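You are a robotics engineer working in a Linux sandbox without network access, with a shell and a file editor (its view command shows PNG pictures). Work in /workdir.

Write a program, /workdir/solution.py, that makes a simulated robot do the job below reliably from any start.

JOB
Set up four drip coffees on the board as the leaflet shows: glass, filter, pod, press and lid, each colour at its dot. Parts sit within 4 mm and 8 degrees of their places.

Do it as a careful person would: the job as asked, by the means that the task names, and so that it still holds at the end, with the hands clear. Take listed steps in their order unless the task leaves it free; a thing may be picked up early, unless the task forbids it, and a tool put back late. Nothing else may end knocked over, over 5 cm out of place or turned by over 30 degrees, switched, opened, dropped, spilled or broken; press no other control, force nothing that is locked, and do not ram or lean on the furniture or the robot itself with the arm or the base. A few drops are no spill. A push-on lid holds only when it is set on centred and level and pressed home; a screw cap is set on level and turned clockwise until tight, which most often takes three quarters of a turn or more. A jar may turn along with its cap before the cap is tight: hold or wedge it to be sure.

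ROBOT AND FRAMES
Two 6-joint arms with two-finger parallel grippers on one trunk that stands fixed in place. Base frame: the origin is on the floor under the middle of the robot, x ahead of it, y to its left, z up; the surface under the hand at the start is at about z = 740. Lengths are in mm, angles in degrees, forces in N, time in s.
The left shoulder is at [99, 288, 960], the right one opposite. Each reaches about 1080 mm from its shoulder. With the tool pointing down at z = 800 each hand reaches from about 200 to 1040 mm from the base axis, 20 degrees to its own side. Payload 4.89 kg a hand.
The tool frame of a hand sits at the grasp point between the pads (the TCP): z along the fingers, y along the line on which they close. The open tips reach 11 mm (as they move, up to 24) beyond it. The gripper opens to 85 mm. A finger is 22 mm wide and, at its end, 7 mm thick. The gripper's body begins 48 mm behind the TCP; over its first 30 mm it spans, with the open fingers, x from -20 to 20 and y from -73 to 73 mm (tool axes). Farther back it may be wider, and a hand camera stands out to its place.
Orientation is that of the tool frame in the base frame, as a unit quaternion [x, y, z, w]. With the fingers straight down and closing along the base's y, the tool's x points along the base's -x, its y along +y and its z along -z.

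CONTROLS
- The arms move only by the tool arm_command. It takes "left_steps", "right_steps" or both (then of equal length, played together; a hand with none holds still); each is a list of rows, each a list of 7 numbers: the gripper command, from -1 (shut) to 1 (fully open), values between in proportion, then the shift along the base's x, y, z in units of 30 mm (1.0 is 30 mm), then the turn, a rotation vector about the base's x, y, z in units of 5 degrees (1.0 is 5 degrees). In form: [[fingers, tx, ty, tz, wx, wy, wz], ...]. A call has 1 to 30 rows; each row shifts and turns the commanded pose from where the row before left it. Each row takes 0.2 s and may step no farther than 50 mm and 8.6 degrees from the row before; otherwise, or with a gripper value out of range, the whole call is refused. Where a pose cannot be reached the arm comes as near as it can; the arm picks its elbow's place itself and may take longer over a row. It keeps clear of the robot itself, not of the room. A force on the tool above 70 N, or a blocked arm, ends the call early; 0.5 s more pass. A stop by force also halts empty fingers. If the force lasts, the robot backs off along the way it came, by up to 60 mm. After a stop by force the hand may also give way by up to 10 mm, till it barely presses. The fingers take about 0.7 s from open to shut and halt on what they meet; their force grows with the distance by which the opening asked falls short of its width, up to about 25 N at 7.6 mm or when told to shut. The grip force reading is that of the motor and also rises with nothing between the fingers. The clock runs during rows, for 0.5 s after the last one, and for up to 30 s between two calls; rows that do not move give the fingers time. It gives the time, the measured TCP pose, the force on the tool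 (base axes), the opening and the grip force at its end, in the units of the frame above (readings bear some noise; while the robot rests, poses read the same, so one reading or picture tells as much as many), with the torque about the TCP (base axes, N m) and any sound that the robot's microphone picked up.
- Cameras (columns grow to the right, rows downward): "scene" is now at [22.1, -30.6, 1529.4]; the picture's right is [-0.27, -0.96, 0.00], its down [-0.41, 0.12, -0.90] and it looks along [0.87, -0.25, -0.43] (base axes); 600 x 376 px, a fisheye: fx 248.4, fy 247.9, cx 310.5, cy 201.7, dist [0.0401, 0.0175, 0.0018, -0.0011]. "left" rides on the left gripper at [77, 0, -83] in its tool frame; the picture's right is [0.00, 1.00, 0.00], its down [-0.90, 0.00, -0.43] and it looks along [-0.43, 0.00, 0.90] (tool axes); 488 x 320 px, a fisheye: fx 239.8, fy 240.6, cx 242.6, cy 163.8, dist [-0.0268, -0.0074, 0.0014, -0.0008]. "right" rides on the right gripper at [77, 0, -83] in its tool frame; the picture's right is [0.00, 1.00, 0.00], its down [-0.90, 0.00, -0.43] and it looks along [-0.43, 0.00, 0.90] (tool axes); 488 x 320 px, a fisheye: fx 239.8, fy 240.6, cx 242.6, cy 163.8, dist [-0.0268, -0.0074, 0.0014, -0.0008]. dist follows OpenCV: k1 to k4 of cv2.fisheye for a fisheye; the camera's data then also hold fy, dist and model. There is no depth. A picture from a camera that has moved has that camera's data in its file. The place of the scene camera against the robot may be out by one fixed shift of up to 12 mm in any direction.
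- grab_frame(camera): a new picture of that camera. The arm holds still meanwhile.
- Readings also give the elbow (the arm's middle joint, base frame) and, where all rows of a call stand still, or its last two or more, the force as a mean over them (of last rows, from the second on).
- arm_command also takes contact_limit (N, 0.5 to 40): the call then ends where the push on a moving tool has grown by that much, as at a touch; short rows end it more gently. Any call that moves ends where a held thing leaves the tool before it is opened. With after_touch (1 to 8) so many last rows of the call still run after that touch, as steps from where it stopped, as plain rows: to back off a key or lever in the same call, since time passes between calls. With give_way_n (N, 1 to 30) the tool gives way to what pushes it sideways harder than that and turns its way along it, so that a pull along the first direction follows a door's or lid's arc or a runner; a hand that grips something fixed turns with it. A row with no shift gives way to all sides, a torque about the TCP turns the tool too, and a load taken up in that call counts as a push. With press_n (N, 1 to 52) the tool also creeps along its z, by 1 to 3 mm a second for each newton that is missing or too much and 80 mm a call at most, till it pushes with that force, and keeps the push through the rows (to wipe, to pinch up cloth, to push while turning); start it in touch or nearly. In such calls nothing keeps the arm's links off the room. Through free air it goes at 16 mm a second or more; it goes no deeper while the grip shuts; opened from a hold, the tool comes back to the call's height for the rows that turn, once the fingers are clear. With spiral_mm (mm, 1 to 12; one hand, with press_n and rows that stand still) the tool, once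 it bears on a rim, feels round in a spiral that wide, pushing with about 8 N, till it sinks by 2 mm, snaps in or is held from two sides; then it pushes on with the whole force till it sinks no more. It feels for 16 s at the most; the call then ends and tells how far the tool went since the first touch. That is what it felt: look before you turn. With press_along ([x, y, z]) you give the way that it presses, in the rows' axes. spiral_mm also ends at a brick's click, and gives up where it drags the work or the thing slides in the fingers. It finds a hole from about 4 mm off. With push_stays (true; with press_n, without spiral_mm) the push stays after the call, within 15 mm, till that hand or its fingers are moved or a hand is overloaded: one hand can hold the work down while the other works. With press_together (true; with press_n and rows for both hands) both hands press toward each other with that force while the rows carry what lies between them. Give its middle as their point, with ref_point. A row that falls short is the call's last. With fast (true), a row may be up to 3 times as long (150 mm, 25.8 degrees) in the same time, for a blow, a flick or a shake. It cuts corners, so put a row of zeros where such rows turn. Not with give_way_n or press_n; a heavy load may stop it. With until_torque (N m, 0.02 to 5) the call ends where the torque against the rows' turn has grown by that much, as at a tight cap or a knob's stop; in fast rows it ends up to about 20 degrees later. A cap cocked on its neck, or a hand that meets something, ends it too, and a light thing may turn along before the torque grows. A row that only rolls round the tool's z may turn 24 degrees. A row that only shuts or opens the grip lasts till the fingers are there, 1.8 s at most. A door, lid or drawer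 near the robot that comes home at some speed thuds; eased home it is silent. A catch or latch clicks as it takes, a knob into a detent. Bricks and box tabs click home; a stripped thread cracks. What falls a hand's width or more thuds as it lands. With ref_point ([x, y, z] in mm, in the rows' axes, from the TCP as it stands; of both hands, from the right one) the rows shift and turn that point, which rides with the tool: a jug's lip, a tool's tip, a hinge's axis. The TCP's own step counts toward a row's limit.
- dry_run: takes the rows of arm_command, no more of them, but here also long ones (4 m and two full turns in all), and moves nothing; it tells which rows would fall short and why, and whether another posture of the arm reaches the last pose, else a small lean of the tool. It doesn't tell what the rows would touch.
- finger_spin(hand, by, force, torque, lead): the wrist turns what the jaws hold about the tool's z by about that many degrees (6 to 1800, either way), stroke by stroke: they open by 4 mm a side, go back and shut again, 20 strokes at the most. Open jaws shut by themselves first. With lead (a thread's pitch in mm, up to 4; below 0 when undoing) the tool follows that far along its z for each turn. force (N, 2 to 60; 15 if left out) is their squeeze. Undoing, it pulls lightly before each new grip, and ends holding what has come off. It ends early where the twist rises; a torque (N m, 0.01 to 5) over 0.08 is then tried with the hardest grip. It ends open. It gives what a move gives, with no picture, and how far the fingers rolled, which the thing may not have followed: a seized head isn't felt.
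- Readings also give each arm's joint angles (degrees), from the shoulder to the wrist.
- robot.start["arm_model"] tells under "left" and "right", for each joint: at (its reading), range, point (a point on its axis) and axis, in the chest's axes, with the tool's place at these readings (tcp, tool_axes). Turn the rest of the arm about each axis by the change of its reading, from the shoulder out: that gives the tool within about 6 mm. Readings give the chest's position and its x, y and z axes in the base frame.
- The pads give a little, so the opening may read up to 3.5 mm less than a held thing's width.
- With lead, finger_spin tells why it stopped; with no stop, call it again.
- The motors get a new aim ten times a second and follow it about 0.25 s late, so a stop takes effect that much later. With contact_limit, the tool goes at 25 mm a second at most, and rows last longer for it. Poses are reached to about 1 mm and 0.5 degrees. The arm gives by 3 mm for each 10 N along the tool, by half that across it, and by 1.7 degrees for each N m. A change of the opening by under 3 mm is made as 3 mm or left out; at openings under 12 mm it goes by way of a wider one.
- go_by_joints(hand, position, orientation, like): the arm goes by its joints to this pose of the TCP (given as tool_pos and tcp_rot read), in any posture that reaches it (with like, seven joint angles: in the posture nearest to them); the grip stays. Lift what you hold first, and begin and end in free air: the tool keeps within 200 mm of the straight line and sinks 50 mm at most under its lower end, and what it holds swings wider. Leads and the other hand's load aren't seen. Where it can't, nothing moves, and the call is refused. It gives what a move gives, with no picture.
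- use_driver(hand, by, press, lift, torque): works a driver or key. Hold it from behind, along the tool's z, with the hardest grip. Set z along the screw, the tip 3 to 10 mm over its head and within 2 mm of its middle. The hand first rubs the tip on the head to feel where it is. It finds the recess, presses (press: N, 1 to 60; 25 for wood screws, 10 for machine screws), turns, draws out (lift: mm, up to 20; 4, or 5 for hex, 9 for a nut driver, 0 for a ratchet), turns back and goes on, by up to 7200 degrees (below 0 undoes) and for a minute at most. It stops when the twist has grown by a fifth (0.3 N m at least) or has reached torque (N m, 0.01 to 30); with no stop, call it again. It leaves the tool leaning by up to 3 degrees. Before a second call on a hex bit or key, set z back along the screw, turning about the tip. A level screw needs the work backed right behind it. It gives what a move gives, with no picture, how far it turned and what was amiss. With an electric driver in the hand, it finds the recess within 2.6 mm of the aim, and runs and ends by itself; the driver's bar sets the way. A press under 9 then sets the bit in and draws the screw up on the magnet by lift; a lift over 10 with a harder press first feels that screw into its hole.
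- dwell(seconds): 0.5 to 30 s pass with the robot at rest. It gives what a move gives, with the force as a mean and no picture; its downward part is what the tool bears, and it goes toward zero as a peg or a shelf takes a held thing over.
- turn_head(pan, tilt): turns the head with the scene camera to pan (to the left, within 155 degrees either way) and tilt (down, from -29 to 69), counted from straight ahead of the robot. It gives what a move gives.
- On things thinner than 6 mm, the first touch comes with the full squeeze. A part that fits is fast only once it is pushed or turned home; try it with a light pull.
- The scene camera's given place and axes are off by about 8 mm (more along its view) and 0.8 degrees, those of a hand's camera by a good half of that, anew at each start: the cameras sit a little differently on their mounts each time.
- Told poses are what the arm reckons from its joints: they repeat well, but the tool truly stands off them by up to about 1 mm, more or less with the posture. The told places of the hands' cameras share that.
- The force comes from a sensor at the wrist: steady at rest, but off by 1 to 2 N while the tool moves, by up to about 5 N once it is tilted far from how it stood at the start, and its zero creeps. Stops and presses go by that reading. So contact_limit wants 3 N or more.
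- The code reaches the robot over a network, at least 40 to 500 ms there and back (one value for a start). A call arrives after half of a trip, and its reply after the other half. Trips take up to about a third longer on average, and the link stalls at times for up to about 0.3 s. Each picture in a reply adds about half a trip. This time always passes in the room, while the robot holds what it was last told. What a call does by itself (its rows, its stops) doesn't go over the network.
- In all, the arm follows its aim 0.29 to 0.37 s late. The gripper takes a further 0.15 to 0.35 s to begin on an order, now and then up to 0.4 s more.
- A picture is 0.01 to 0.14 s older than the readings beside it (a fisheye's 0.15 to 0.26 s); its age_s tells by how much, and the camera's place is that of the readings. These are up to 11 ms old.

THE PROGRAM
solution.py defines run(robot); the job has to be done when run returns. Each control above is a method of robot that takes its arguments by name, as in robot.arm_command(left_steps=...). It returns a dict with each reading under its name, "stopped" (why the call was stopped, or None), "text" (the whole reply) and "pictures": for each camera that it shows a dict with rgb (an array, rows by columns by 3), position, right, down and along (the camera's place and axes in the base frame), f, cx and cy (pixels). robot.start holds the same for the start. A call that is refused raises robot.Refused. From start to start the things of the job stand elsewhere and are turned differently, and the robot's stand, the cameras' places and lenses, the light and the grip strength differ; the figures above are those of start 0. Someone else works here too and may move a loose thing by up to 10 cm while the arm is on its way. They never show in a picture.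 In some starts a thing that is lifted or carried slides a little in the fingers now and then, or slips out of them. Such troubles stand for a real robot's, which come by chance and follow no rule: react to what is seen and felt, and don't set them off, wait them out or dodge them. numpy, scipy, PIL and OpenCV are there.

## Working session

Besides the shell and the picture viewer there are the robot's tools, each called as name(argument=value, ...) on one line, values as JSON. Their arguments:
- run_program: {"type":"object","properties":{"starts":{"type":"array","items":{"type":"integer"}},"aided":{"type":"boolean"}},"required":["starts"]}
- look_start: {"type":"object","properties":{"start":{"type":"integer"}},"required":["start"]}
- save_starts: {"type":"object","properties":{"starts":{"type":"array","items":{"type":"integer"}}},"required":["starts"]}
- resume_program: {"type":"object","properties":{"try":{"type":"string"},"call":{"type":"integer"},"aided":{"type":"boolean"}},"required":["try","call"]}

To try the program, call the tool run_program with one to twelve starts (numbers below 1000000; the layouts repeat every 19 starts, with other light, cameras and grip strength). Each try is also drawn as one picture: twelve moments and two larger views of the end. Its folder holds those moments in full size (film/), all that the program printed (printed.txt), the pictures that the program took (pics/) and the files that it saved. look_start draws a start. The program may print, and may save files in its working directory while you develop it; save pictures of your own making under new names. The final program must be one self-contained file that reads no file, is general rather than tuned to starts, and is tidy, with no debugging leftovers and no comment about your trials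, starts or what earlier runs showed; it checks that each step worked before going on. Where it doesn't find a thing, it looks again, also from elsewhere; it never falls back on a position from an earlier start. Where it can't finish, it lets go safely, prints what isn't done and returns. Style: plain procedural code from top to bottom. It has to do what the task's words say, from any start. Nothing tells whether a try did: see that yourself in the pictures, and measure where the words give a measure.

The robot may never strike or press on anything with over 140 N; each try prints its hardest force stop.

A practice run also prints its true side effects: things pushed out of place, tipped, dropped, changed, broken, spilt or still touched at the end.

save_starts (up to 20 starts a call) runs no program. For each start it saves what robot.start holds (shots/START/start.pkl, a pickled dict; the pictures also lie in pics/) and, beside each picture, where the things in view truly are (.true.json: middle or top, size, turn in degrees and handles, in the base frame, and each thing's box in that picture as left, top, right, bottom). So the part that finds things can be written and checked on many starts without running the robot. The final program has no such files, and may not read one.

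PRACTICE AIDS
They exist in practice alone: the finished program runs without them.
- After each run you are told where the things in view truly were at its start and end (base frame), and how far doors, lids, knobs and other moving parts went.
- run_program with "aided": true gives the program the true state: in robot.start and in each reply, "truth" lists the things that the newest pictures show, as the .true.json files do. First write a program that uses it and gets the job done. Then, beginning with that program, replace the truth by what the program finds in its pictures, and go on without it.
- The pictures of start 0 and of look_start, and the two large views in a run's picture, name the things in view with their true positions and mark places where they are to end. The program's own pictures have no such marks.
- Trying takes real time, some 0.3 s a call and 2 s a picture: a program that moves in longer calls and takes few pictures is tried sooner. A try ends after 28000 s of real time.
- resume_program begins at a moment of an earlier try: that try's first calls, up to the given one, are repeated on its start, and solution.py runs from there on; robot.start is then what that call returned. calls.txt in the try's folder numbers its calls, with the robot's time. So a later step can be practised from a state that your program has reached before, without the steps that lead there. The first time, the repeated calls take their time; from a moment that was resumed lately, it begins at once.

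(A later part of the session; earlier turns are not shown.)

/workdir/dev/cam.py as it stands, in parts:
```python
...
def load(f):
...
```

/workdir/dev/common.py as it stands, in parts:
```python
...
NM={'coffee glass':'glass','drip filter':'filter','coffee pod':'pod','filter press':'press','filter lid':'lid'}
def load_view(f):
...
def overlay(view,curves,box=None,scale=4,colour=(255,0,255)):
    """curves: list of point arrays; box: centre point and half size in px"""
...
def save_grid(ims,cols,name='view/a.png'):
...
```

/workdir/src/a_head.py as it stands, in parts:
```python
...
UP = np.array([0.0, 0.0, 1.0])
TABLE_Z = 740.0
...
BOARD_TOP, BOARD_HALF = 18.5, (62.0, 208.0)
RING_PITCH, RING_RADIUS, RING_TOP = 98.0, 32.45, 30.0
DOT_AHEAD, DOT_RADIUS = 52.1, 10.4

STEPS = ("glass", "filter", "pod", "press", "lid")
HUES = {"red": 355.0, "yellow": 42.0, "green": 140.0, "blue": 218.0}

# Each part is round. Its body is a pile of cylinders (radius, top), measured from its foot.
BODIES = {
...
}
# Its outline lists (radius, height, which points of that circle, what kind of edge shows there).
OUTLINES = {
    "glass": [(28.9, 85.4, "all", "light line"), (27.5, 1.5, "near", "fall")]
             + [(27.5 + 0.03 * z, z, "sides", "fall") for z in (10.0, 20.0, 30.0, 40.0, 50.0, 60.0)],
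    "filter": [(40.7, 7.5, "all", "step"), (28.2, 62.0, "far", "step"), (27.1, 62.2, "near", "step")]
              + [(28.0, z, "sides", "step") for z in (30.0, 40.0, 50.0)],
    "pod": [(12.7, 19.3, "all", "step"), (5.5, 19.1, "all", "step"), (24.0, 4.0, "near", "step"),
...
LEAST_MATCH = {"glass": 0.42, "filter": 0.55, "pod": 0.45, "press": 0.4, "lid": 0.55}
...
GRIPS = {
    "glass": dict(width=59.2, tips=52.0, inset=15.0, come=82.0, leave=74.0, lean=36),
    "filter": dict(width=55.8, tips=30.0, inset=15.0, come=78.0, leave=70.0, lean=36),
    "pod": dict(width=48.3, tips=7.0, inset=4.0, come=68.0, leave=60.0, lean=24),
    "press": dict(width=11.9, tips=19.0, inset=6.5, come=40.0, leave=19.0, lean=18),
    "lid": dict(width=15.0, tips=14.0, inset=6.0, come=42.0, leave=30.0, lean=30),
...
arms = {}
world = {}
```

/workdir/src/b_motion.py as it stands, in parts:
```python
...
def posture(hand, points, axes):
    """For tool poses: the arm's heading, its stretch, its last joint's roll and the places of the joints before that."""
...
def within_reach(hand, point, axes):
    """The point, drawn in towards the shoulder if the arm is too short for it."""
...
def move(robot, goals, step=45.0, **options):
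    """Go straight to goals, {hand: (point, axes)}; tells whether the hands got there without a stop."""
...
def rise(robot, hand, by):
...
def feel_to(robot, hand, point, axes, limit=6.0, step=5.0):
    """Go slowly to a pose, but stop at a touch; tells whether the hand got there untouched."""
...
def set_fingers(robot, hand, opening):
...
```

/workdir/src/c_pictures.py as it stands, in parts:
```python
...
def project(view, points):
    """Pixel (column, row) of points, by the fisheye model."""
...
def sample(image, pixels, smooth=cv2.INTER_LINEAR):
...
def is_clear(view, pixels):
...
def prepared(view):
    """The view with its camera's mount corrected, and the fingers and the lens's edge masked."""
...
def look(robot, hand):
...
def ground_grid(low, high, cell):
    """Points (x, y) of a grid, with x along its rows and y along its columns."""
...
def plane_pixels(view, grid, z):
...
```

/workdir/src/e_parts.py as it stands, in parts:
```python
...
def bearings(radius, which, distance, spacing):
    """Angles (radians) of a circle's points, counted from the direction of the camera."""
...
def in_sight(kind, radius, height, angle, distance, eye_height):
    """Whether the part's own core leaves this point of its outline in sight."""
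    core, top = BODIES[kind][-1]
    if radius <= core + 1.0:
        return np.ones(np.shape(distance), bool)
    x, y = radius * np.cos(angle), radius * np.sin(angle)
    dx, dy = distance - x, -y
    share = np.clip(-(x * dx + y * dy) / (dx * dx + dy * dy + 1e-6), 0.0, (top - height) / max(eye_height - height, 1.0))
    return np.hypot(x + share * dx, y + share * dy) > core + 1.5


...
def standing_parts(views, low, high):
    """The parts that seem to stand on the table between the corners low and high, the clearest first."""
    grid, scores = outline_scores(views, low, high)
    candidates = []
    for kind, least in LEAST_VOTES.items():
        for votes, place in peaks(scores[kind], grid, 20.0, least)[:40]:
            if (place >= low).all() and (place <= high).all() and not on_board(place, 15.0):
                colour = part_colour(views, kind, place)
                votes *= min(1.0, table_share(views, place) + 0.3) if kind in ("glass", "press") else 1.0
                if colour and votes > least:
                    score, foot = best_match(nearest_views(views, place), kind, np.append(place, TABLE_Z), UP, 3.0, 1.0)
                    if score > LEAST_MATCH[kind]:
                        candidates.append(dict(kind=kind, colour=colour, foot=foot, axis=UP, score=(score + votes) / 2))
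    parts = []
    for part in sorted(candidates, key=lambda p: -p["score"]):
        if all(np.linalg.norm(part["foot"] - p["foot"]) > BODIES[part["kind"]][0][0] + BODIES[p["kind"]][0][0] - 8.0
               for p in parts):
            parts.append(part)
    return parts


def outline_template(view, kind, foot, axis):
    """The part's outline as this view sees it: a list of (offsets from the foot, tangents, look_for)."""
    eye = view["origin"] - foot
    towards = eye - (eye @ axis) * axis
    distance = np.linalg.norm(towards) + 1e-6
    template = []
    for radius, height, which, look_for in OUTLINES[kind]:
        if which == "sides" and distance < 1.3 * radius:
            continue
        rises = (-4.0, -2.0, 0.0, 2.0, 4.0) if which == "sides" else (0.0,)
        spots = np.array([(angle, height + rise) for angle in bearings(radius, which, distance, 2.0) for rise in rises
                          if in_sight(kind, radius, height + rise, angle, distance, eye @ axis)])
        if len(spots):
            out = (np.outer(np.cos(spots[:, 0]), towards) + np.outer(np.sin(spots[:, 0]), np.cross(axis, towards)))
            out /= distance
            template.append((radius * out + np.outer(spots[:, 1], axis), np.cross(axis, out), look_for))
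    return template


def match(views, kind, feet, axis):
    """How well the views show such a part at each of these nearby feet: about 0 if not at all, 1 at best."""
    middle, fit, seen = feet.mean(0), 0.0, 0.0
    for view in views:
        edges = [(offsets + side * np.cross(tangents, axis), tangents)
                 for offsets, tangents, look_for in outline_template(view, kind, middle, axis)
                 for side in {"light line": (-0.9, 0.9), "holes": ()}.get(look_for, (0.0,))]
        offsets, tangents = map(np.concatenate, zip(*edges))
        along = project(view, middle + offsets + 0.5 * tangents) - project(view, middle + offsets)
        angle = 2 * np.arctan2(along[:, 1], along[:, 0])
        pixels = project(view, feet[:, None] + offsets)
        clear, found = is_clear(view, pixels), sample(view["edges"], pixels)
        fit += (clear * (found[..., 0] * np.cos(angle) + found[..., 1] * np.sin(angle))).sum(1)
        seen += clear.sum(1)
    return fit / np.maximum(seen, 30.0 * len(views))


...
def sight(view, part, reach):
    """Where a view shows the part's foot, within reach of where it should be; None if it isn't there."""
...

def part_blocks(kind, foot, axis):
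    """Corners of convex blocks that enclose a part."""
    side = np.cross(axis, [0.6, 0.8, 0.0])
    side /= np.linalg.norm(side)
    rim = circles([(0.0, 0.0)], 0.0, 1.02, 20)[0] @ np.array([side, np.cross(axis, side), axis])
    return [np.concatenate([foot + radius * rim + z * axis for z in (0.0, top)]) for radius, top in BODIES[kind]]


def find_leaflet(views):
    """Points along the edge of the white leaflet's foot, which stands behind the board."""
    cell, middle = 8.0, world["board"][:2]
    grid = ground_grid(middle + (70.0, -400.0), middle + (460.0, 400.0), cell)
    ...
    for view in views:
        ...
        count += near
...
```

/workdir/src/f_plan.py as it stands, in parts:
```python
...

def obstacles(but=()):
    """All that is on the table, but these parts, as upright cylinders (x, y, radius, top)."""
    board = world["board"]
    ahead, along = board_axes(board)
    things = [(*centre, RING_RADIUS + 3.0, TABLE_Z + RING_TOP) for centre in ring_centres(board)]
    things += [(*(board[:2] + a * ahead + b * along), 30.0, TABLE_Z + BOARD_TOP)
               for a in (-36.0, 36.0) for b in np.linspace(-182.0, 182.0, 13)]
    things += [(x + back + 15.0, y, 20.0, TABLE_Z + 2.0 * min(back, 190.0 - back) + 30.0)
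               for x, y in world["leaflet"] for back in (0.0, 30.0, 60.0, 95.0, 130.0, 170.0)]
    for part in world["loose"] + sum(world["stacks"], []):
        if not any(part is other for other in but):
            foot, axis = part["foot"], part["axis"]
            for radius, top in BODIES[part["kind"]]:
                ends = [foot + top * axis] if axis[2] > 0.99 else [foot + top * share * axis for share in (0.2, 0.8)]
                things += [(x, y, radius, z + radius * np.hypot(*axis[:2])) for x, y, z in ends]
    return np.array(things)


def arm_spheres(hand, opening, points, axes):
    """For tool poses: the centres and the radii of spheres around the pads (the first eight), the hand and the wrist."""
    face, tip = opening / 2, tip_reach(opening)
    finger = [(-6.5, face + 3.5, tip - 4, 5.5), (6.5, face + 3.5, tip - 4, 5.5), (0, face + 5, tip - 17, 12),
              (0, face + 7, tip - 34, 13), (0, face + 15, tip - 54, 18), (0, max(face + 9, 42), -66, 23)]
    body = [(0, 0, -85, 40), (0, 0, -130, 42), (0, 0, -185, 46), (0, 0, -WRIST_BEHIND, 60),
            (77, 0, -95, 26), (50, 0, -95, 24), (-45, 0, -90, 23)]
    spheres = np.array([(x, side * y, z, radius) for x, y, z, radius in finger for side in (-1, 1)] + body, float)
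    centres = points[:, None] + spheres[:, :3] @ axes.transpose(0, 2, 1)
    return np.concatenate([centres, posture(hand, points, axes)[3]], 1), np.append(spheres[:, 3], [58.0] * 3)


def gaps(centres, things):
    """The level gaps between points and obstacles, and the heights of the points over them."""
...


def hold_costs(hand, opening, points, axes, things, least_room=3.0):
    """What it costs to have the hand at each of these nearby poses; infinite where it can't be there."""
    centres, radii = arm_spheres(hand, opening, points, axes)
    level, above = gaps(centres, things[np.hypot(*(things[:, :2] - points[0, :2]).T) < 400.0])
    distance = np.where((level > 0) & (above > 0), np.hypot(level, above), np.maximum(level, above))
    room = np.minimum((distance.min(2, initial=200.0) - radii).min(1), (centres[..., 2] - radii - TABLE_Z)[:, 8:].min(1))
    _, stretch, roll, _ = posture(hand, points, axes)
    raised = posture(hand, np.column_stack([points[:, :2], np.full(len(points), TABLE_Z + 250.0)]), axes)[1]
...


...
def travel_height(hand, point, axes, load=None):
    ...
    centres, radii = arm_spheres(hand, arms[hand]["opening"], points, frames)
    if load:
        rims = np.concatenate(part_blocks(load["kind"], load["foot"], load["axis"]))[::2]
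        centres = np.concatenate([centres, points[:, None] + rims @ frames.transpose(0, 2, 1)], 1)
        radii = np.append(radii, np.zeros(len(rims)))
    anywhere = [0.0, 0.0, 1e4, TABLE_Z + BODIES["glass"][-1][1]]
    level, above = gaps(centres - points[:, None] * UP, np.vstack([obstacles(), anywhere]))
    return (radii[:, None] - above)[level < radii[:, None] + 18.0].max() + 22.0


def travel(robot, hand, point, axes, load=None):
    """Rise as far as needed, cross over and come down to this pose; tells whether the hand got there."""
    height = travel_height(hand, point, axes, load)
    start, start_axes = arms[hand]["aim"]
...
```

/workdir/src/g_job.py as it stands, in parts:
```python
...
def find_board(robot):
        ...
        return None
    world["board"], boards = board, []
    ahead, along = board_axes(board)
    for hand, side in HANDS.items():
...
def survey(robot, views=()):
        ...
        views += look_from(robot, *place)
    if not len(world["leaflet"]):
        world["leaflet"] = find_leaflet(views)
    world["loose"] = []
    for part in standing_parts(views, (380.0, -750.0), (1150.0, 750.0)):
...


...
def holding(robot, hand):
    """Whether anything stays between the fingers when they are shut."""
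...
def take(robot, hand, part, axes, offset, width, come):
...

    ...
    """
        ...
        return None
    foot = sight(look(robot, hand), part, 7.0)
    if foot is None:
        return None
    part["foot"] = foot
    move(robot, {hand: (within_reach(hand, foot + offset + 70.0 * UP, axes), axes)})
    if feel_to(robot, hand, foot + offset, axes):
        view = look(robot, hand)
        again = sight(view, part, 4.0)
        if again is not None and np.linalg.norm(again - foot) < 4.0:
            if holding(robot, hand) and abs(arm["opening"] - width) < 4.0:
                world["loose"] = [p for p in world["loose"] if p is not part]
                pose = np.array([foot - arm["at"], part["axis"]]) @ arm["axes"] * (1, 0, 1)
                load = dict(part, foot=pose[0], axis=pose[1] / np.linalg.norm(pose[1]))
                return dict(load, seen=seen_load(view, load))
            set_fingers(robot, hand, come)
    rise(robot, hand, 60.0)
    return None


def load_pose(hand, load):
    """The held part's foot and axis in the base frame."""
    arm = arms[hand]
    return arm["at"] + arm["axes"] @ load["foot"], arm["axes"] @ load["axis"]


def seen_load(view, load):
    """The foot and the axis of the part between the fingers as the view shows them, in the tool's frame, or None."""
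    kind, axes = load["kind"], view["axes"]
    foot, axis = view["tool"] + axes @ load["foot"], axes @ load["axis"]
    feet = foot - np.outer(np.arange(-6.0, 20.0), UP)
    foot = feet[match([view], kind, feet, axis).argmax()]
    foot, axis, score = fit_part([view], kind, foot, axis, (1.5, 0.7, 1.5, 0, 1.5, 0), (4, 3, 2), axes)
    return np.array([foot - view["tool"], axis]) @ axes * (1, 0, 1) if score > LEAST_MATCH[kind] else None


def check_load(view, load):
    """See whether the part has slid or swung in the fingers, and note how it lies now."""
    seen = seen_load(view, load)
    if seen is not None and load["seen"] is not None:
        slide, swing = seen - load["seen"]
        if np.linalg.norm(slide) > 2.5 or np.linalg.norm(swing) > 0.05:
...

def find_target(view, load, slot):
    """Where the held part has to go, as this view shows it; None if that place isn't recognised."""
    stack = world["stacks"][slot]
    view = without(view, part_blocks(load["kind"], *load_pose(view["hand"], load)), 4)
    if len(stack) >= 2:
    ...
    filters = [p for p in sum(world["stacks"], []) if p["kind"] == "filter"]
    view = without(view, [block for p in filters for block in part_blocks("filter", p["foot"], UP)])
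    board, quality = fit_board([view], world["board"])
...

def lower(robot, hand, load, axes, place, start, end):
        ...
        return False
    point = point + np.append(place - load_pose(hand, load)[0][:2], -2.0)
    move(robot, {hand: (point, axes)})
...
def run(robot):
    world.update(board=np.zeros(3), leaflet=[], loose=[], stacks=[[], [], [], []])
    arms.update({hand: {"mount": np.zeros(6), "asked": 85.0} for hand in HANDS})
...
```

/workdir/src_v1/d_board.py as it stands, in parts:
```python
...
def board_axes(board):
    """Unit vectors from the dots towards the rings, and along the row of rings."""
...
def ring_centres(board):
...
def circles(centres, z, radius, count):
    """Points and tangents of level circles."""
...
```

```bash
cd /workdir && python3 - <<'E'
p='src/g_job.py'; s=open(p).read()
a=s.index('    foot = sight(look(robot, hand), part, 7.0)\n'); b=s.index('def find_target(')
s=s[:a]+'''    foot = sight(look(robot, hand), part, 7.0)
    if foot is None:
        return None
    move(robot, {hand: (within_reach(hand, foot + offset + 70.0 * UP, axes), axes)})
    for _ in range(3):
        if foot is None or not feel_to(robot, hand, foot + offset, axes):
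            break
        part["foot"] = foot
        foot = sight(look(robot, hand), part, 6.0)
        if foot is not None and np.linalg.norm(foot - part["foot"]) < 2.5:
            if holding(robot, hand) and abs(arm["opening"] - width) < 4.0:
                world["loose"] = [p for p in world["loose"] if p is not part]
                foot, axis = np.array([foot - arm["at"], part["axis"]]) @ arm["axes"] * (1, 0, 1)
                return dict(part, foot=foot, axis=axis / np.linalg.norm(axis))
            set_fingers(robot, hand, come)
            break
    rise(robot, hand, 60.0)
    return None


def load_pose(hand, load):
    """The held part's foot and axis in the base frame."""
    arm = arms[hand]
    return arm["at"] + arm["axes"] @ load["foot"], arm["axes"] @ load["axis"]


def check_load(view, load):
    """See whether the part has slid up or down, or else shifted or swung in the fingers, and note how it lies now."""
    kind, axes = load["kind"], view["axes"]
    foot, axis = load_pose(view["hand"], load)
    frame = np.column_stack([np.cross(axes[:, 1], UP), axes[:, 1], UP])
    feet = foot - np.outer(np.arange(-10.0, 20.0), UP)
    slid, _, score = fit_part([view], kind, feet[match([view], kind, feet, axis).argmax()], axis,
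                              (0, 1, 3, 0, 0, 0), (3, 3, 2), frame)
    shifted, swung, free_score = fit_part([view], kind, slid, axis, (3, 1, 3, 0, 4, 0), (6, 4, 3, 2), frame)
    if free_score > max(score + 0.08, LEAST_MATCH[kind]):
        foot, axis = shifted, swung
    elif score > LEAST_MATCH[kind]:
        foot = slid if abs(slid[2] - foot[2]) > 2.0 else np.append(slid[:2], foot[2])
    load["foot"], load["axis"] = (foot - view["tool"]) @ axes, axis @ axes


'''+s[b:]
open(p,'w').write(s)
E
cat > dev/t_acc2.py <<'E'
exec(open('/workdir/dev/common.py').read())
np.set_printoptions(precision=2,suppress=True,linewidth=200)
H={'glass':42.6,'filter':31,'pod':9.3,'press':16.3,'lid':14.3}
def tr(D,k,p):
    T=[t for t in D['truth'] or [] if NM[t['name']]==k and np.linalg.norm(np.array(t['centre'])-p-H[k]*UP)<20]
    return (np.array(T[0]['centre'])-H[k]*UP,T[0].get('tilt',0)) if T else (None,0)
R={};_fp=fit_part
def fit_part(*a):
    r=_fp(*a); L.append(r); return r
L=[]
for d in sorted(glob.glob(sys.argv[1])):
    ld=None
    for f in sorted(glob.glob(d+'/v*.pkl')):
        D=pickle.load(open(f,'rb'))
        if D['caller'] not in('take','put'): continue
        D=load_view(f); v=D['view']; c,s=v['axes'][1,1],-v['axes'][0,1]; Y=np.array([[c,-s,0],[s,c,0],[0,0,1]])
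        if D['caller']=='take':
            p=D['loc']['part']; k=p['kind']; ft=sight(v,p,6.) if v['tool'][2]-740<GRIPS[k]['tips']+50 else None
            if ft is not None: ld=dict(p,foot=(ft-v['tool'])@v['axes']*(1,0,1),axis=UP@v['axes']*(1,0,1))
        elif ld is not None:
            f0,a0=load_pose(v['hand'],ld); L=[]; check_load(v,ld); f1,a1=load_pose(v['hand'],ld); t,tilt=tr(D,k,f1)
            if t is None: continue
            R.setdefault((k,'dz,gain'),[]).append((L[0][0][2]-t[2],L[1][2]-L[0][2],L[0][2]))
            if abs(f1[2]-f0[2])>.1 or abs(t[2]-f0[2])>2 or tilt>2: print(f,k,'est',(f1-f0)@Y,'true',(t-f0)@Y,tilt,np.degrees(np.arccos(a1[2])).round(1),np.array([L[0][2],L[1][2]]))
            pl=find_target(v,ld,D['loc']['slot']); st=world['stacks'][D['loc']['slot']]
            if len(st)>=2 and pl is not None:
                t2,_=tr(D,'filter',st[1]['foot'])
                if t2 is not None: R.setdefault((k,'rel'),[]).append(((np.append(pl,0)-t2+t-f1)@Y)[:2])
            if not(len(sys.argv)>2): ld=None
for k,a in sorted(R.items()): a=np.array(a); print(k,len(a),'mean',a.mean(0),'sd',a.std(0),'min',a.min(0),'max',a.max(0))
E
python3 dev/t_acc2.py 'runs/009_*'; python3 dev/t_acc2.py 'runs/009_*114' all | grep v03
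```

```text
runs/009_start112/v0201.pkl pod est [-0.    0.28 -5.66] true [-0.06  0.21 -5.4 ] 0 0.4 [0.96 0.95]
runs/009_start117/v0075.pkl glass est [-0.    0.31  3.43] true [-1.08 -0.51  4.3 ] 0 0.4 [0.77 0.78]
runs/009_start120/v0083.pkl glass est [-0.   -0.27  2.97] true [-0.81  0.84  0.6 ] 0 0.3 [0.7  0.69]
('filter', 'dz,gain') 21 mean [ 0.12 -0.    0.96] sd [0.42 0.   0.01] min [-0.54 -0.01  0.94] max [0.83 0.   0.99]
('glass', 'dz,gain') 41 mean [0.57 0.01 0.67] sd [0.85 0.03 0.06] min [-1.59 -0.07  0.47] max [2.49 0.07 0.81]
('lid', 'dz,gain') 18 mean [-0.11 -0.03  0.9 ] sd [0.47 0.02 0.02] min [-1.2  -0.08  0.88] max [ 0.89 -0.    0.95]
('lid', 'rel') 18 mean [ 0.53 -0.09] sd [0.79 0.56] min [-1.83 -1.26] max [1.67 0.81]
('pod', 'dz,gain') 21 mean [ 0.14 -0.01  0.96] sd [0.49 0.   0.01] min [-0.57 -0.01  0.94] max [1.45 0.   0.97]
('pod', 'rel') 20 mean [0.38 0.19] sd [0.66 0.56] min [-0.8  -0.71] max [1.91 1.28]
('press', 'dz,gain') 19 mean [-0.47 -0.02  0.81] sd [0.49 0.02 0.04] min [-1.6  -0.05  0.75] max [0.26 0.01 0.89]
('press', 'rel') 19 mean [0.74 0.28] sd [0.67 0.7 ] min [-0.7  -1.11] max [1.91 1.96]
runs/009_start114/v0313.pkl press est [-0.   -0.24  2.45] true [ 0.01 -0.37 -0.  ] 6 0.2 [0.71 0.79]
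runs/009_start114/v0321.pkl press est [ 0.   -0.11  0.  ] true [ 1.03 -0.17 -1.35] 5 0.1 [0.72 0.77]
runs/009_start114/v0329.pkl press est [-0.    0.21  0.  ] true [ 0.13  0.07 -1.65] 5 0.3 [0.69 0.75]
```

```bash
cd /workdir && sed -i 's/"filter": \[(40.7, 7.5, "all", "step"), (28.2, 62.0, "far", "step"), (27.1, 62.2, "near", "step")\]/"filter": [(40.55, 8.3, "all", "step"), (28.05, 62.7, "far", "step"), (26.95, 62.9, "near", "step")]/' src/a_head.py && cat > dev/fallen.py <<'E'
exec(open('/workdir/dev/common.py').read())
ims=[]
for a in sys.argv[1:]:
    d,n=a.split(':'); d=glob.glob('runs/*'+d)[-1]
    fs=[f for f in sorted(glob.glob(d+'/v*.pkl')) if int(f[-8:-4])>int(n)][:12]
    best={}
    for f in fs:
        D=pickle.load(open(f,'rb'))
        for t in D['truth']:
            if t.get('tilt',0)>10 or (t['name']=='coffee pod' and 752<t['centre'][2]<850) or (t['name']=='coffee pod' and t['centre'][2]>858):
                best.setdefault(tuple(t['centre']),[]).append((np.linalg.norm(D['view']['position'][:2]-t['centre'][:2]),f,t))
    print(d,len(best))
    for c,l in best.items():
        l.sort(key=lambda x:x[0]); print(l[0][2])
        for _,f,t in l[:2]:
            D=load_view(f); ims.append(overlay(D['view'],[],(np.array(c,float),65),3))
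save_grid(ims,4)
E
python3 dev/fallen.py 009_start113:135 009_start118:251 009_start119:74 009_start120:117 009_start121:74 008_start110:69
```

```text
runs/009_start113 0
runs/009_start118 0
runs/009_start119 1
{'name': 'coffee glass', 'centre': [853.0, -440.0, 769.0], 'size': [60.0, 58.0, 85.0], 'yaw': 16.0, 'tilt': 88, 'foot_top_z': [729.0, 809.0]}
runs/009_start120 1
{'name': 'coffee glass', 'centre': [849.0, -374.0, 769.0], 'size': [60.0, 58.0, 85.0], 'yaw': 30.0, 'tilt': 88, 'foot_top_z': [727.0, 811.0]}
runs/009_start121 1
{'name': 'coffee glass', 'centre': [747.0, -217.0, 769.0], 'size': [60.0, 58.0, 85.0], 'yaw': -160.0, 'tilt': 89, 'foot_top_z': [730.0, 807.0]}
runs/008_start110 1
{'name': 'coffee glass', 'centre': [1026.0, 243.0, 769.0], 'size': [60.0, 58.0, 85.0], 'yaw': 148.0, 'tilt': 88, 'foot_top_z': [730.0, 808.0]}
```

View /workdir/view/a.png

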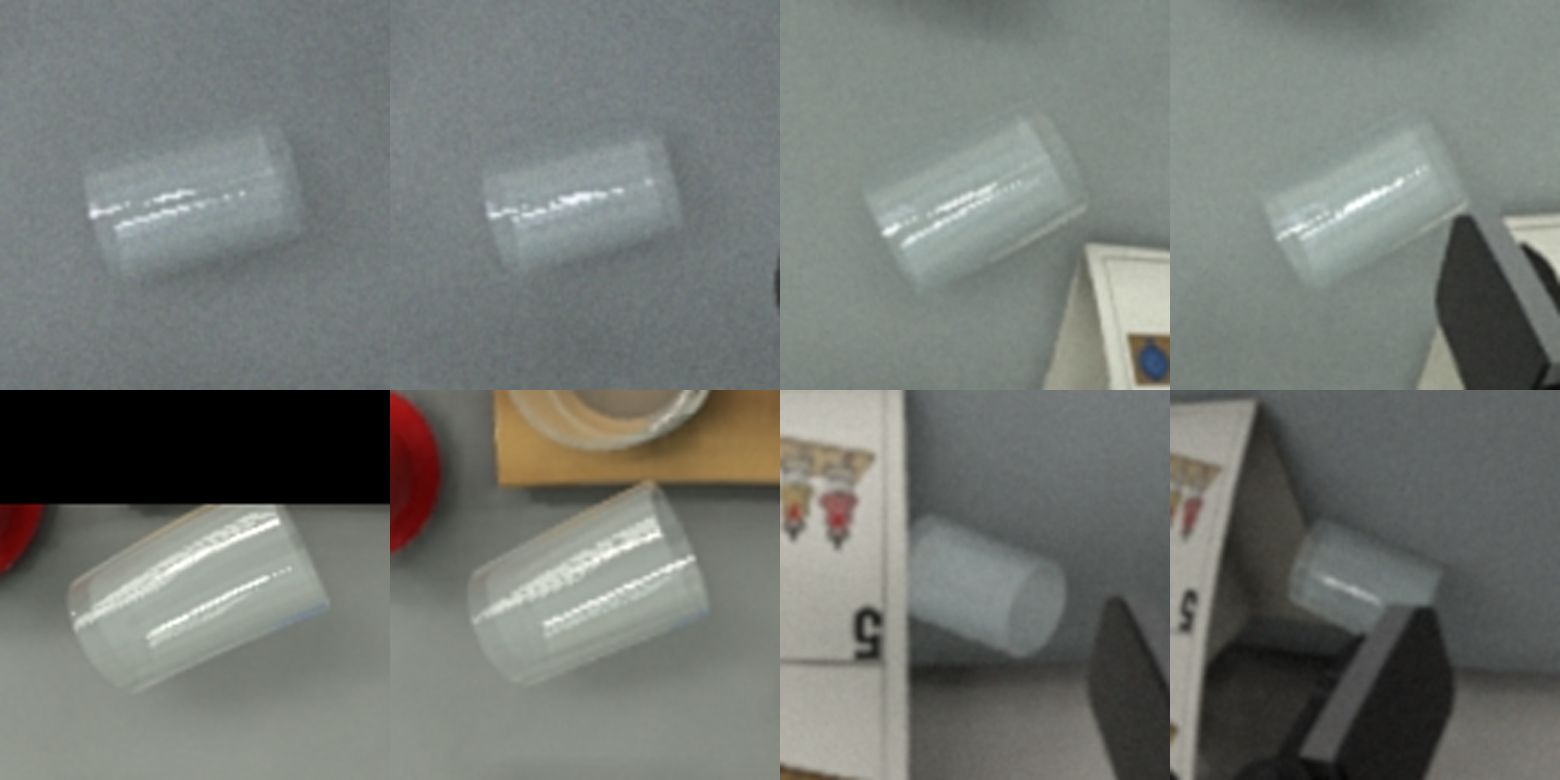

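```bash
cd /workdir && cat > dev/sv.py <<'E'
exec(open('/workdir/dev/common.py').read())
ims=[]
for a in sys.argv[1:]:
    d,n,*sel=a.split(':'); d=glob.glob('runs/*'+d)[-1]
    fs=[f for f in sorted(glob.glob(d+'/v*.pkl')) if int(f[-8:-4])>int(n)]
    for i in sel: ims.append(pickle.load(open(fs[int(i)],'rb'))['view']['rgb'])
save_grid(ims,3)
E
python3 dev/sv.py 009_start113:135:3:9:11 009_start118:251:8:9:11; grep "> put" runs/009_start118/log.txt | tail -4 | cut -c1-150; grep -B3 "#250 t" runs/009_start118/log.txt | cut -c1-100
```

```text
> put ( left {kind:pod colour:plain foot:[-0.2,0.0,29.5] axis:[-0.002,-0.000,-1.000] score:0.91 seen:[-0.3,0.0,29.3,-0.0,0.0,-1.0]} yl(-15,0.0) 3)
> put ( left {kind:pod colour:plain foot:[0.2,-0.0,29.3] axis:[0.003,-0.000,-1.000] score:0.90 seen:[0.2,-0.0,28.7,-0.0,-0.0,-1.0]} yl(-38,0.0) 0)
> put ( right {kind:pod colour:plain foot:[-0.2,0.0,28.5] axis:[0.004,-0.000,-1.000] score:0.89 seen:[-0.4,0.0,28.9,0.0,-0.0,-1.0]} yl(22,0.0) 1)
> put ( left {kind:pod colour:plain foot:[0.6,-0.0,27.7] axis:[-0.002,-0.000,-1.000] score:0.89 seen:[0.4,0.0,27.6,-0.0,-0.0,-1.0]} yl(-22,0.0) 2)
take  -> {kind:pod colour:plain foot:[0.2,-0.0,29.3] axis:[0.003,-0.000,-1.000] score:0.90 seen:[0.2
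> put ( left {kind:pod colour:plain foot:[0.2,-0.0,29.3] axis:[0.003,-0.000,-1.000] score:0.90 seen:
   #249 t571 l n7 at[495.1,159.8,949.5] o47.6 F[0.400,-0.700,-0.900] 
   #250 t573 l n8 at[638.3,-118.0,970.5] o16.3 F[0.400,-0.800,-0.800] STOP stopped in row 8 (left ha
```

View /workdir/view/a.png

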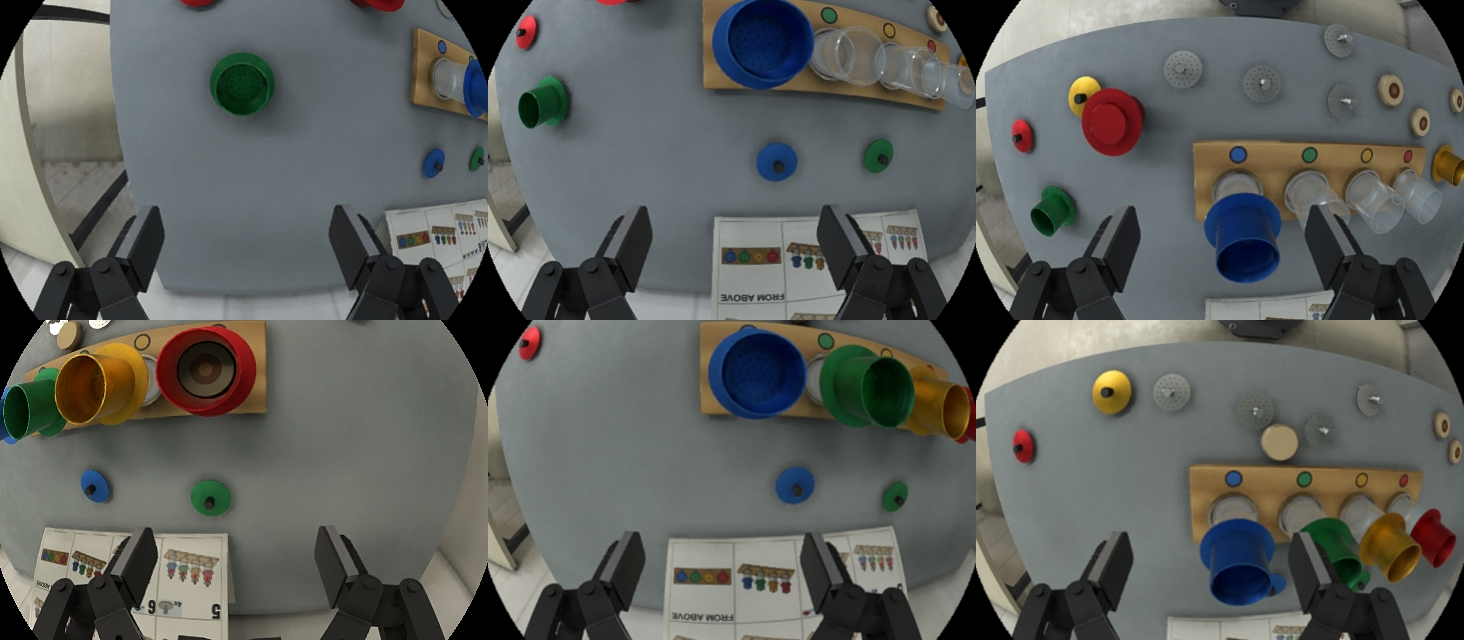

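```bash
cd /workdir && cat > dev/t_leaf.py <<'E'
exec(open('/workdir/dev/common.py').read())
def first_survey(d):
    fs=[f for f in sorted(glob.glob(d+'/v*.pkl'))]
    i=[k for k,f in enumerate(fs) if pickle.load(open(f,'rb'))['caller']=='take'][0]
    load_view(fs[i]); return [prepared(pickle.load(open(f,'rb'))['view']) for f in fs[:i]]
if __name__=='__main__':
  ims=[]
  for d in sorted(glob.glob('runs/009_*')):
    V=first_survey(d); m=world['board'][:2]
    grid=ground_grid(m+(70.,-400.),m+(550.,400.),3.0)
    lo=np.full(grid.shape[:2],9.0);cnt=0
    for v in V:
        px=plane_pixels(v,grid,TABLE_Z+2); ok=is_clear(v,px)&(np.linalg.norm(grid-v['origin'][:2],axis=2)<550)
        w=sample(v['rgb'],px).min(2)/arms[v['hand']]['table'].max()
        lo=np.where(ok,np.minimum(lo,w),lo)
    ims.append(np.dstack([np.uint8(np.clip(lo*120,0,255))]*3))
  save_grid(ims,4)
E
python3 dev/t_leaf.py
```

```text
(no output)
```

View /workdir/view/a.png

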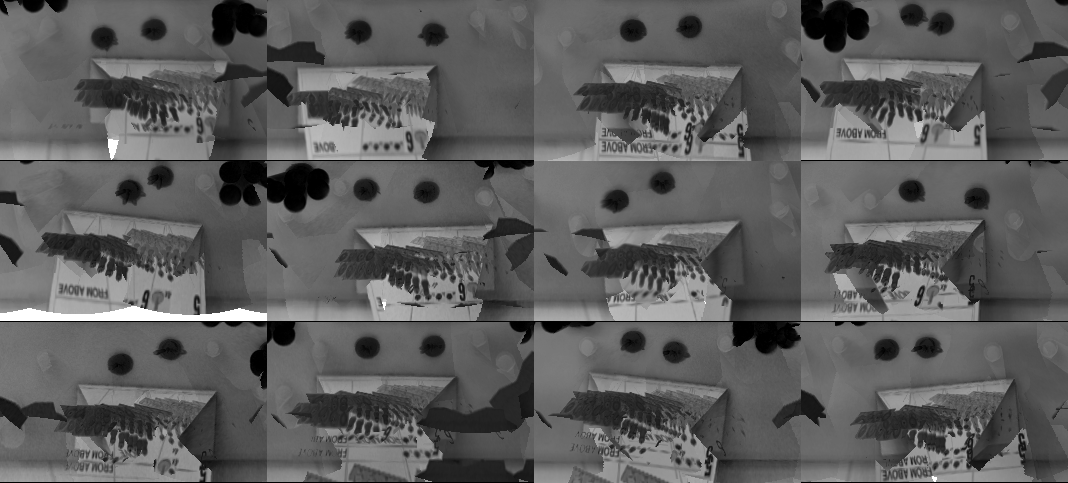

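```bash
cd /workdir && python3 - <<'E'
p='src/e_parts.py'; s=open(p).read()
a=s.index('def find_leaflet(')
s=s[:a].rstrip()+'\n'
open(p,'w').write(s)
open('src/d_board.py','a').write('''

def find_leaflet(views, board):
    """The pose (x, y, turn in radians) of the middle of the white leaflet's foot, which stands behind the board."""
    cell, low = 3.0, board[:2] + (60.0, -480.0)
    grid = ground_grid(low, low + (400.0, 960.0), cell)
    total, count = np.zeros(grid.shape[:2], np.float32), np.full(grid.shape[:2], 1e-3, np.float32)
    for view in views:
        pixels = plane_pixels(view, grid, TABLE_Z + 2.0)
        near = is_clear(view, pixels) & (np.linalg.norm(grid - view["origin"][:2], axis=2) < 550.0)
        total += near * np.float32(sample(view["log"], pixels).min(2) - np.log(arms[view["hand"]]["table"].min() + 20.0))
        count += near
    light, best = np.clip(total / count, 0.0, 0.3), (-1.0, None)
    for turn in np.radians(np.arange(-25.0, 25.0, 0.5)):
        places = board[:2] + (grid - board[:2]) @ np.array(board_axes((0.0, 0.0, turn)))
        turned = sample(light, (places - low)[..., ::-1] / cell)
        score = cv2.blur(turned[4:] - turned[:-4], (int(2 * LEAFLET_HALF / cell), 3), borderType=cv2.BORDER_CONSTANT)
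        if score.max() > best[0]:
            best = (score.max(), np.append(places[2:-2][np.unravel_index(score.argmax(), score.shape)], turn))
    return best[1]
''')
p='src/a_head.py'; s=open(p).read()
s=s.replace('DOT_AHEAD, DOT_RADIUS = 52.1, 10.4\n','DOT_AHEAD, DOT_RADIUS = 52.1, 10.4\nLEAFLET_HALF = 207.0\n')
open(p,'w').write(s)
E
cat > /tmp/t.py <<'E'
__name__='x'
exec(open('/workdir/dev/t_leaf.py').read())
ims=[]
for d in sorted(glob.glob('runs/009_*')):
    V=first_survey(d); L=find_leaflet(V,world['board']); ah,al=board_axes(L)
    res=[]
    for lean in range(10,40,2):
        up=np.append(ah*np.sin(np.radians(lean)),np.cos(np.radians(lean)))
        P=np.append(L[:2],740)+np.arange(20,150,2.)[:,None,None]*up+np.arange(-190,190,2.)[None,:,None]*np.append(al,0)
        I=np.array([np.where(is_clear(v,px:=project(v,P)),(g:=sample(v['log'],px).mean(2))-cv2.GaussianBlur(g,(0,0),8),np.nan) for v in V])
        res.append((np.nanmean(np.nanvar(I,0)),lean))
    lean=min(res)[1]; print(d[-3:],(L[:2]-world['board'][:2]).round(),np.degrees(L[2]).round(1),lean,end=' | ')
    up=np.append(ah*np.sin(np.radians(lean)),np.cos(np.radians(lean)))
    P=np.append(L[:2],740)+np.arange(360,-30,-2.)[:,None,None]*up-np.arange(-250,250,2.)[None,:,None]*np.append(al,0)
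    I=np.array([np.where(is_clear(v,px:=project(v,P))[...,None],sample(v['rgb'],px),np.nan) for v in V])
    ims.append(np.uint8(np.nan_to_num(np.nanmedian(I,0))))
save_grid(ims,6)
E
python3 /tmp/t.py 2>/dev/null
```

```text
111 [251.  80.] -1.5 24 | 112 [ 269. -106.] 1.0 24 | 113 [264.   9.] -2.0 26 | 114 [252. -71.] -2.5 26 | 115 [238.  -9.] -6.5 26 | 116 [268.  67.] 1.5 24 | 117 [261.   8.] 3.0 24 | 118 [251. -66.] 2.0 28 | 119 [266.  37.] -3.0 26 | 120 [234. -50.] -0.5 24 | 121 [244. -33.] -7.0 26 | 122 [260.  26.] 5.0 26 | 
```

View /workdir/view/a.png

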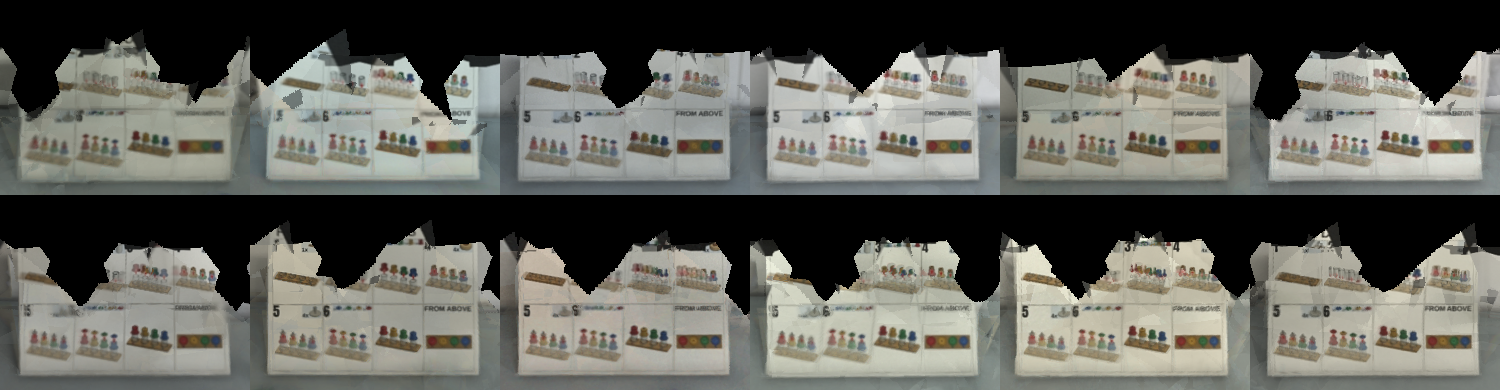

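```bash
cd /workdir && cat > /tmp/t.py <<'E'
__name__='x'
exec(open('/workdir/dev/t_leaf.py').read())
for d in sorted(glob.glob('runs/009_*'))[:4]:
    V=first_survey(d); b=world['board']; ah,al=board_axes(b); s=np.arange(-260,260,1.)
    for ax,oth,offs in((ah,al,(-98,0,98)),(al,ah,(40,))):
        P=np.array([np.column_stack([b[:2]+s[:,None]*ax+o*oth,0*s+740+BOARD_TOP]) for o in offs])
        I=np.array([np.where(is_clear(v,px:=project(v,P)),(c:=sample(v['log'],px))[...,0]-c[...,2],np.nan) for v in V])
        m=np.nanmin(np.nanmedian(I,1),0)>0.3; print(s[m].min(),s[m].max(),end=' | ')
    print()
E
python3 /tmp/t.py 2>/dev/null
python3 - <<'E'
p='/workdir/src/a_head.py'; s=open(p).read()
a=s.index('# Each part is round.'); b=s.index('# Its outline lists')
s=s[:a]+'''# Each part is round. Its body is made of cones (lower radius, upper radius, bottom, top), the widest first.
BODIES = {
    "glass": [(27.5, 29.8, 0.0, 85.4)],
    "filter": [(40.6, 40.6, 7.0, 8.3), (26.0, 26.0, 0.0, 7.0), (28.0, 28.0, 8.3, 62.7)],
    "pod": [(24.0, 24.0, 0.0, 19.0)],
    "press": [(24.3, 24.3, 0.0, 5.0), (5.8, 5.8, 20.0, 34.3)],
    "lid": [(29.7, 29.7, 7.0, 9.5), (25.0, 25.0, 0.0, 7.0), (7.4, 7.4, 14.0, 28.4)],
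}
'''+s[b:]
s=s.replace('# Its outline lists (radius','# Seen upright from above, its outline is made of (radius').replace('which points of that circle, what kind of edge shows there).','points of that circle, kind of edge).')
s=s.replace('LEAFLET_HALF = 207.0','LEAFLET_HALF, LEAFLET_RIDGE, LEAFLET_LEAN = 207.0, 133.0, 25.0')
open(p,'w').write(s)

p='/workdir/src/e_parts.py'; s=open(p).read()
s=s.replace('core, top = BODIES[kind][-1]','_, core, _, top = BODIES[kind][-1]')
s=s.replace('''        if all(np.linalg.norm(part["foot"] - p["foot"]) > BODIES[part["kind"]][0][0] + BODIES[p["kind"]][0][0] - 8.0
               for p in parts):''','''        if all(np.linalg.norm(part["foot"] - p["foot"]) > BODIES[part["kind"]][0][1] + BODIES[p["kind"]][0][1] - 10.0
               for p in parts):''')
a=s.index('def outline_template('); b=s.index('def match(')
s=s[:a]+'''def upright_curves(kind, distance, eye_height):
    """An upright part's outline for an eye at this distance from its axis: (look_for, rows of radius, height, angle)."""
    for radius, height, which, look_for in OUTLINES[kind]:
        if which != "sides" or distance > 1.3 * radius:
            rises = (-4.0, -2.0, 0.0, 2.0, 4.0) if which == "sides" else (0.0,)
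            spots = np.array([(radius, height + rise, angle) for angle in bearings(radius, which, distance, 2.0)
                              for rise in rises])
            if radius > BODIES[kind][-1][1] + 1.0:
                spots = spots[in_sight(kind, radius, spots[:, 1], spots[:, 2], distance, eye_height)]
            yield look_for, spots, False


def fallen_curves(kind, distance, eye_height):
    """The same for a part that lies any way: the rims and the sides of its cones, as far as it doesn't hide them."""
    rims, sides = [], []
    for low, high, bottom, top in BODIES[kind]:
        for radius, height in ((low, bottom), (high, top)):
            rims += [(radius, height, angle) for angle in bearings(radius, "all", distance, 3.0)]
        slope = (high - low) / (top - bottom)
        touch = np.arccos(np.clip((low + slope * (eye_height - bottom)) / distance, -1.0, 1.0))
        sides += [(low + slope * rise, bottom + rise, angle) for rise in np.arange(2.0, top - bottom - 1.0, 2.0)
                  for angle in (touch, -touch) if touch > 0.3]
    for spots, lengthwise in ((rims, False), (sides, True)):
        spots = np.reshape(spots, (-1, 3))
        points = np.column_stack([spots[:, 0] * np.cos(spots[:, 2]), spots[:, 0] * np.sin(spots[:, 2]), spots[:, 1]])
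        ways = (distance, 0.0, eye_height) - points
        rays = points + np.arange(0.8, 80.0, 0.8)[:, None, None] * ways / np.linalg.norm(ways, axis=1)[:, None]
        radii, heights = np.hypot(rays[..., 0], rays[..., 1]), rays[..., 2]
        hidden = [(heights > bottom) & (heights < top) & (radii < np.interp(heights, (bottom, top), (low, high)) - 0.3)
                  for low, high, bottom, top in BODIES[kind]]
        yield "step", spots[~np.any(hidden, (0, 1))], lengthwise


def outline_template(view, kind, foot, axis):
    """The part's outline as this view sees it: a list of (offsets from the foot, tangents, look_for)."""
    eye = view["origin"] - foot
    towards = eye - (eye @ axis) * axis
    distance = np.linalg.norm(towards) + 1e-6
    template = []
    for look_for, spots, lengthwise in (upright_curves if axis[2] > 0.9 else fallen_curves)(kind, distance, eye @ axis):
        if len(spots):
            out = np.outer(np.cos(spots[:, 2]), towards) + np.outer(np.sin(spots[:, 2]), np.cross(axis, towards))
            out /= distance
            tangents = np.tile(axis, (len(out), 1)) if lengthwise else np.cross(axis, out)
            template.append((spots[:, :1] * out + np.outer(spots[:, 1], axis), tangents, look_for))
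    return template


'''+s[b:]
a=s.index('def part_blocks(')
s=s[:a]+'''def part_circle(foot, axis, radius, height, count=20):
    """Points of a circle around a part's axis."""
    frame = Rotation.align_vectors([axis], [UP])[0].as_matrix()
    return foot + circles([(0.0, 0.0)], height, radius, count)[0] @ frame.T


def part_blocks(part):
    """Corners of convex blocks that enclose a part."""
    return [np.concatenate([part_circle(part["foot"], part["axis"], 1.02 * radius, height)
                            for radius, height in ((low, bottom), (high, top))])
            for low, high, bottom, top in BODIES[part["kind"]]]
'''
s=s.replace('''    if radius <= core + 1.0:
        return np.ones(np.shape(distance), bool)
''','''    if radius <= core + 1.0:
        return np.ones(np.broadcast(angle, distance).shape, bool)
''').replace('''            if radius > BODIES[kind][-1][1] + 1.0:
                spots = spots[in_sight(kind, radius, spots[:, 1], spots[:, 2], distance, eye_height)]
            yield look_for, spots, False''','''            yield look_for, spots[in_sight(kind, radius, height, spots[:, 2], distance, eye_height)], False''')
s=s.replace('''    """An upright part's outline for an eye at this distance from its axis: (look_for, rows of radius, height, angle)."""''','''    """An upright part's outline for an eye at this distance from its axis and this height over its foot.

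    Each curve is (look_for, rows of radius, height and angle, whether it runs along the axis).
    """''')
open(p,'w').write(s)

p='/workdir/src/f_plan.py'; s=open(p).read()
a=s.index('def obstacles('); b=s.index('def arm_spheres(')
s=s[:a]+'''def obstacles(but=()):
    """The rings and all parts but these, as upright cylinders (x, y, radius, top)."""
    things = [(*centre, RING_RADIUS + 2.0, TABLE_Z + RING_TOP) for centre in ring_centres(world["board"])]
    for part in world["loose"] + sum(world["stacks"], []):
        if not any(part is other for other in but):
            foot, axis = part["foot"], part["axis"]
            for _, radius, bottom, top in BODIES[part["kind"]]:
                heights = [top] if abs(axis[2]) > 0.99 else np.linspace(bottom, top, 5)[1:-1]
                reach = radius * np.hypot(*axis[:2]) + (top - bottom) * (axis[2] < -0.99)
                things += [(x, y, radius, z + reach) for x, y, z in foot + np.outer(heights, axis)]
    return np.array(things)


def distances(points, things):
    """How far points are from the nearest of these cylinders, of the board and of the leaflet; below 0 inside."""
    def outside(a, b):
        return np.where((a > 0) & (b > 0), np.hypot(a, b), np.maximum(a, b))

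    x, y, z = (points[..., i, None] for i in range(3))
    to_things = outside(np.hypot(x - things[:, 0], y - things[:, 1]) - things[:, 2], z - things[:, 3]).min(-1)
    height, lean = points[..., 2] - TABLE_Z, np.radians(LEAFLET_LEAN)
    behind, along = ((points[..., :2] - world["board"][:2]) @ way for way in board_axes(world["board"]))
    edges = outside(abs(behind - BOARD_MIDDLE) - BOARD_HALF[0], abs(along) - BOARD_HALF[1])
    behind, along = ((points[..., :2] - world["leaflet"][:2]) @ way for way in board_axes(world["leaflet"]))
    faces = (abs(behind - LEAFLET_RIDGE) - LEAFLET_RIDGE) * np.cos(lean) + height * np.sin(lean)
    return np.min([to_things, outside(edges, height - BOARD_TOP), outside(faces, abs(along) - LEAFLET_HALF)], 0)


'''+s[b:]
a=s.index('def gaps('); b=s.index('    _, stretch, roll, _ = posture(hand, points, axes)')
s=s[:a]+'''def hold_costs(hand, opening, points, axes, things, least_room=3.0):
    """What it costs to have the hand at each of these poses; infinite where it can't be there."""
    centres, radii = arm_spheres(hand, opening, points, axes)
    room = np.minimum((distances(centres, things) - radii).min(1), (centres[..., 2] - radii - TABLE_Z)[:, 8:].min(1))
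'''+s[b:]
a=s.index('    if load:\n        rims'); b=s.index('def travel(')
s=s[:a]+'''    if load:
        rims = np.concatenate(part_blocks(load))[::2]
        centres = np.concatenate([centres, points[:, None] + rims @ frames.transpose(0, 2, 1)], 1)
        radii = np.append(radii, np.zeros(len(rims)))
    centres, things = centres - points[:, None] * UP, obstacles()
    lowest = TABLE_Z + BODIES["glass"][0][3] + 22.0 - (centres[..., 2] - radii).min()
    heights = lowest + np.arange(0.0, 260.0, 8.0)
    rooms = np.array([(distances(centres + height * UP, things) - radii).min() for height in heights])
    return heights[(np.minimum(rooms, 20.0) - 0.03 * (heights - lowest)).argmax()]


'''+s[b:]
open(p,'w').write(s)
p='/workdir/src/g_job.py'; s=open(p).read()
s=s.replace('''part_blocks(load["kind"], *load_pose(view["hand"], load))''','part_blocks(held(view["hand"], load))').replace('part_blocks("filter", p["foot"], UP)','part_blocks(p)')
s=s.replace('''def load_pose(hand, load):
    """The held part's foot and axis in the base frame."""
    arm = arms[hand]
    return arm["at"] + arm["axes"] @ load["foot"], arm["axes"] @ load["axis"]''','''def held(hand, load):
    """The load as a part in the base frame."""
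    arm = arms[hand]
    return dict(load, foot=arm["at"] + arm["axes"] @ load["foot"], axis=arm["axes"] @ load["axis"])''')
s=s.replace('''    kind, axes = load["kind"], view["axes"]
    foot, axis = load_pose(view["hand"], load)
''','''    part, axes = held(view["hand"], load), view["axes"]
    kind, foot, axis = part["kind"], part["foot"], part["axis"]
''').replace('load_pose(hand, load)[0]','held(hand, load)["foot"]')
s=s.replace('''    if not len(world["leaflet"]):
        world["leaflet"] = find_leaflet(views)
''','''    world["leaflet"] = find_leaflet(views, world["board"])
''').replace('''    world["board"], boards = board, []
''','''    world["board"], world["leaflet"], boards = board, board + (200.0, 0.0, 0.0), []
''').replace('world.update(board=np.zeros(3), leaflet=[], loose=[],','world.update(loose=[],')
open(p,'w').write(s)
E
grep -n "load_pose\|BODIES\[" src/*.py | cut -c1-150
```

```text
-66.0 50.0 | -260.0 203.0 | 
-66.0 48.0 | -201.0 109.0 | 
-64.0 48.0 | -196.0 202.0 | 
-66.0 46.0 | -200.0 201.0 | 
src/e_parts.py:20:    _, core, _, top = BODIES[kind][-1]
src/e_parts.py:194:        if all(np.linalg.norm(part["foot"] - p["foot"]) > BODIES[part["kind"]][0][1] + BODIES[p["kind"]][0][1] - 10.0
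src/e_parts.py:216:    for low, high, bottom, top in BODIES[kind]:
src/e_parts.py:230:                  for low, high, bottom, top in BODIES[kind]]
src/e_parts.py:307:            for low, high, bottom, top in BODIES[part["kind"]]]
src/f_plan.py:11:            for _, radius, bottom, top in BODIES[part["kind"]]:
src/f_plan.py:119:    lowest = TABLE_Z + BODIES["glass"][0][3] + 22.0 - (centres[..., 2] - radii).min()
```

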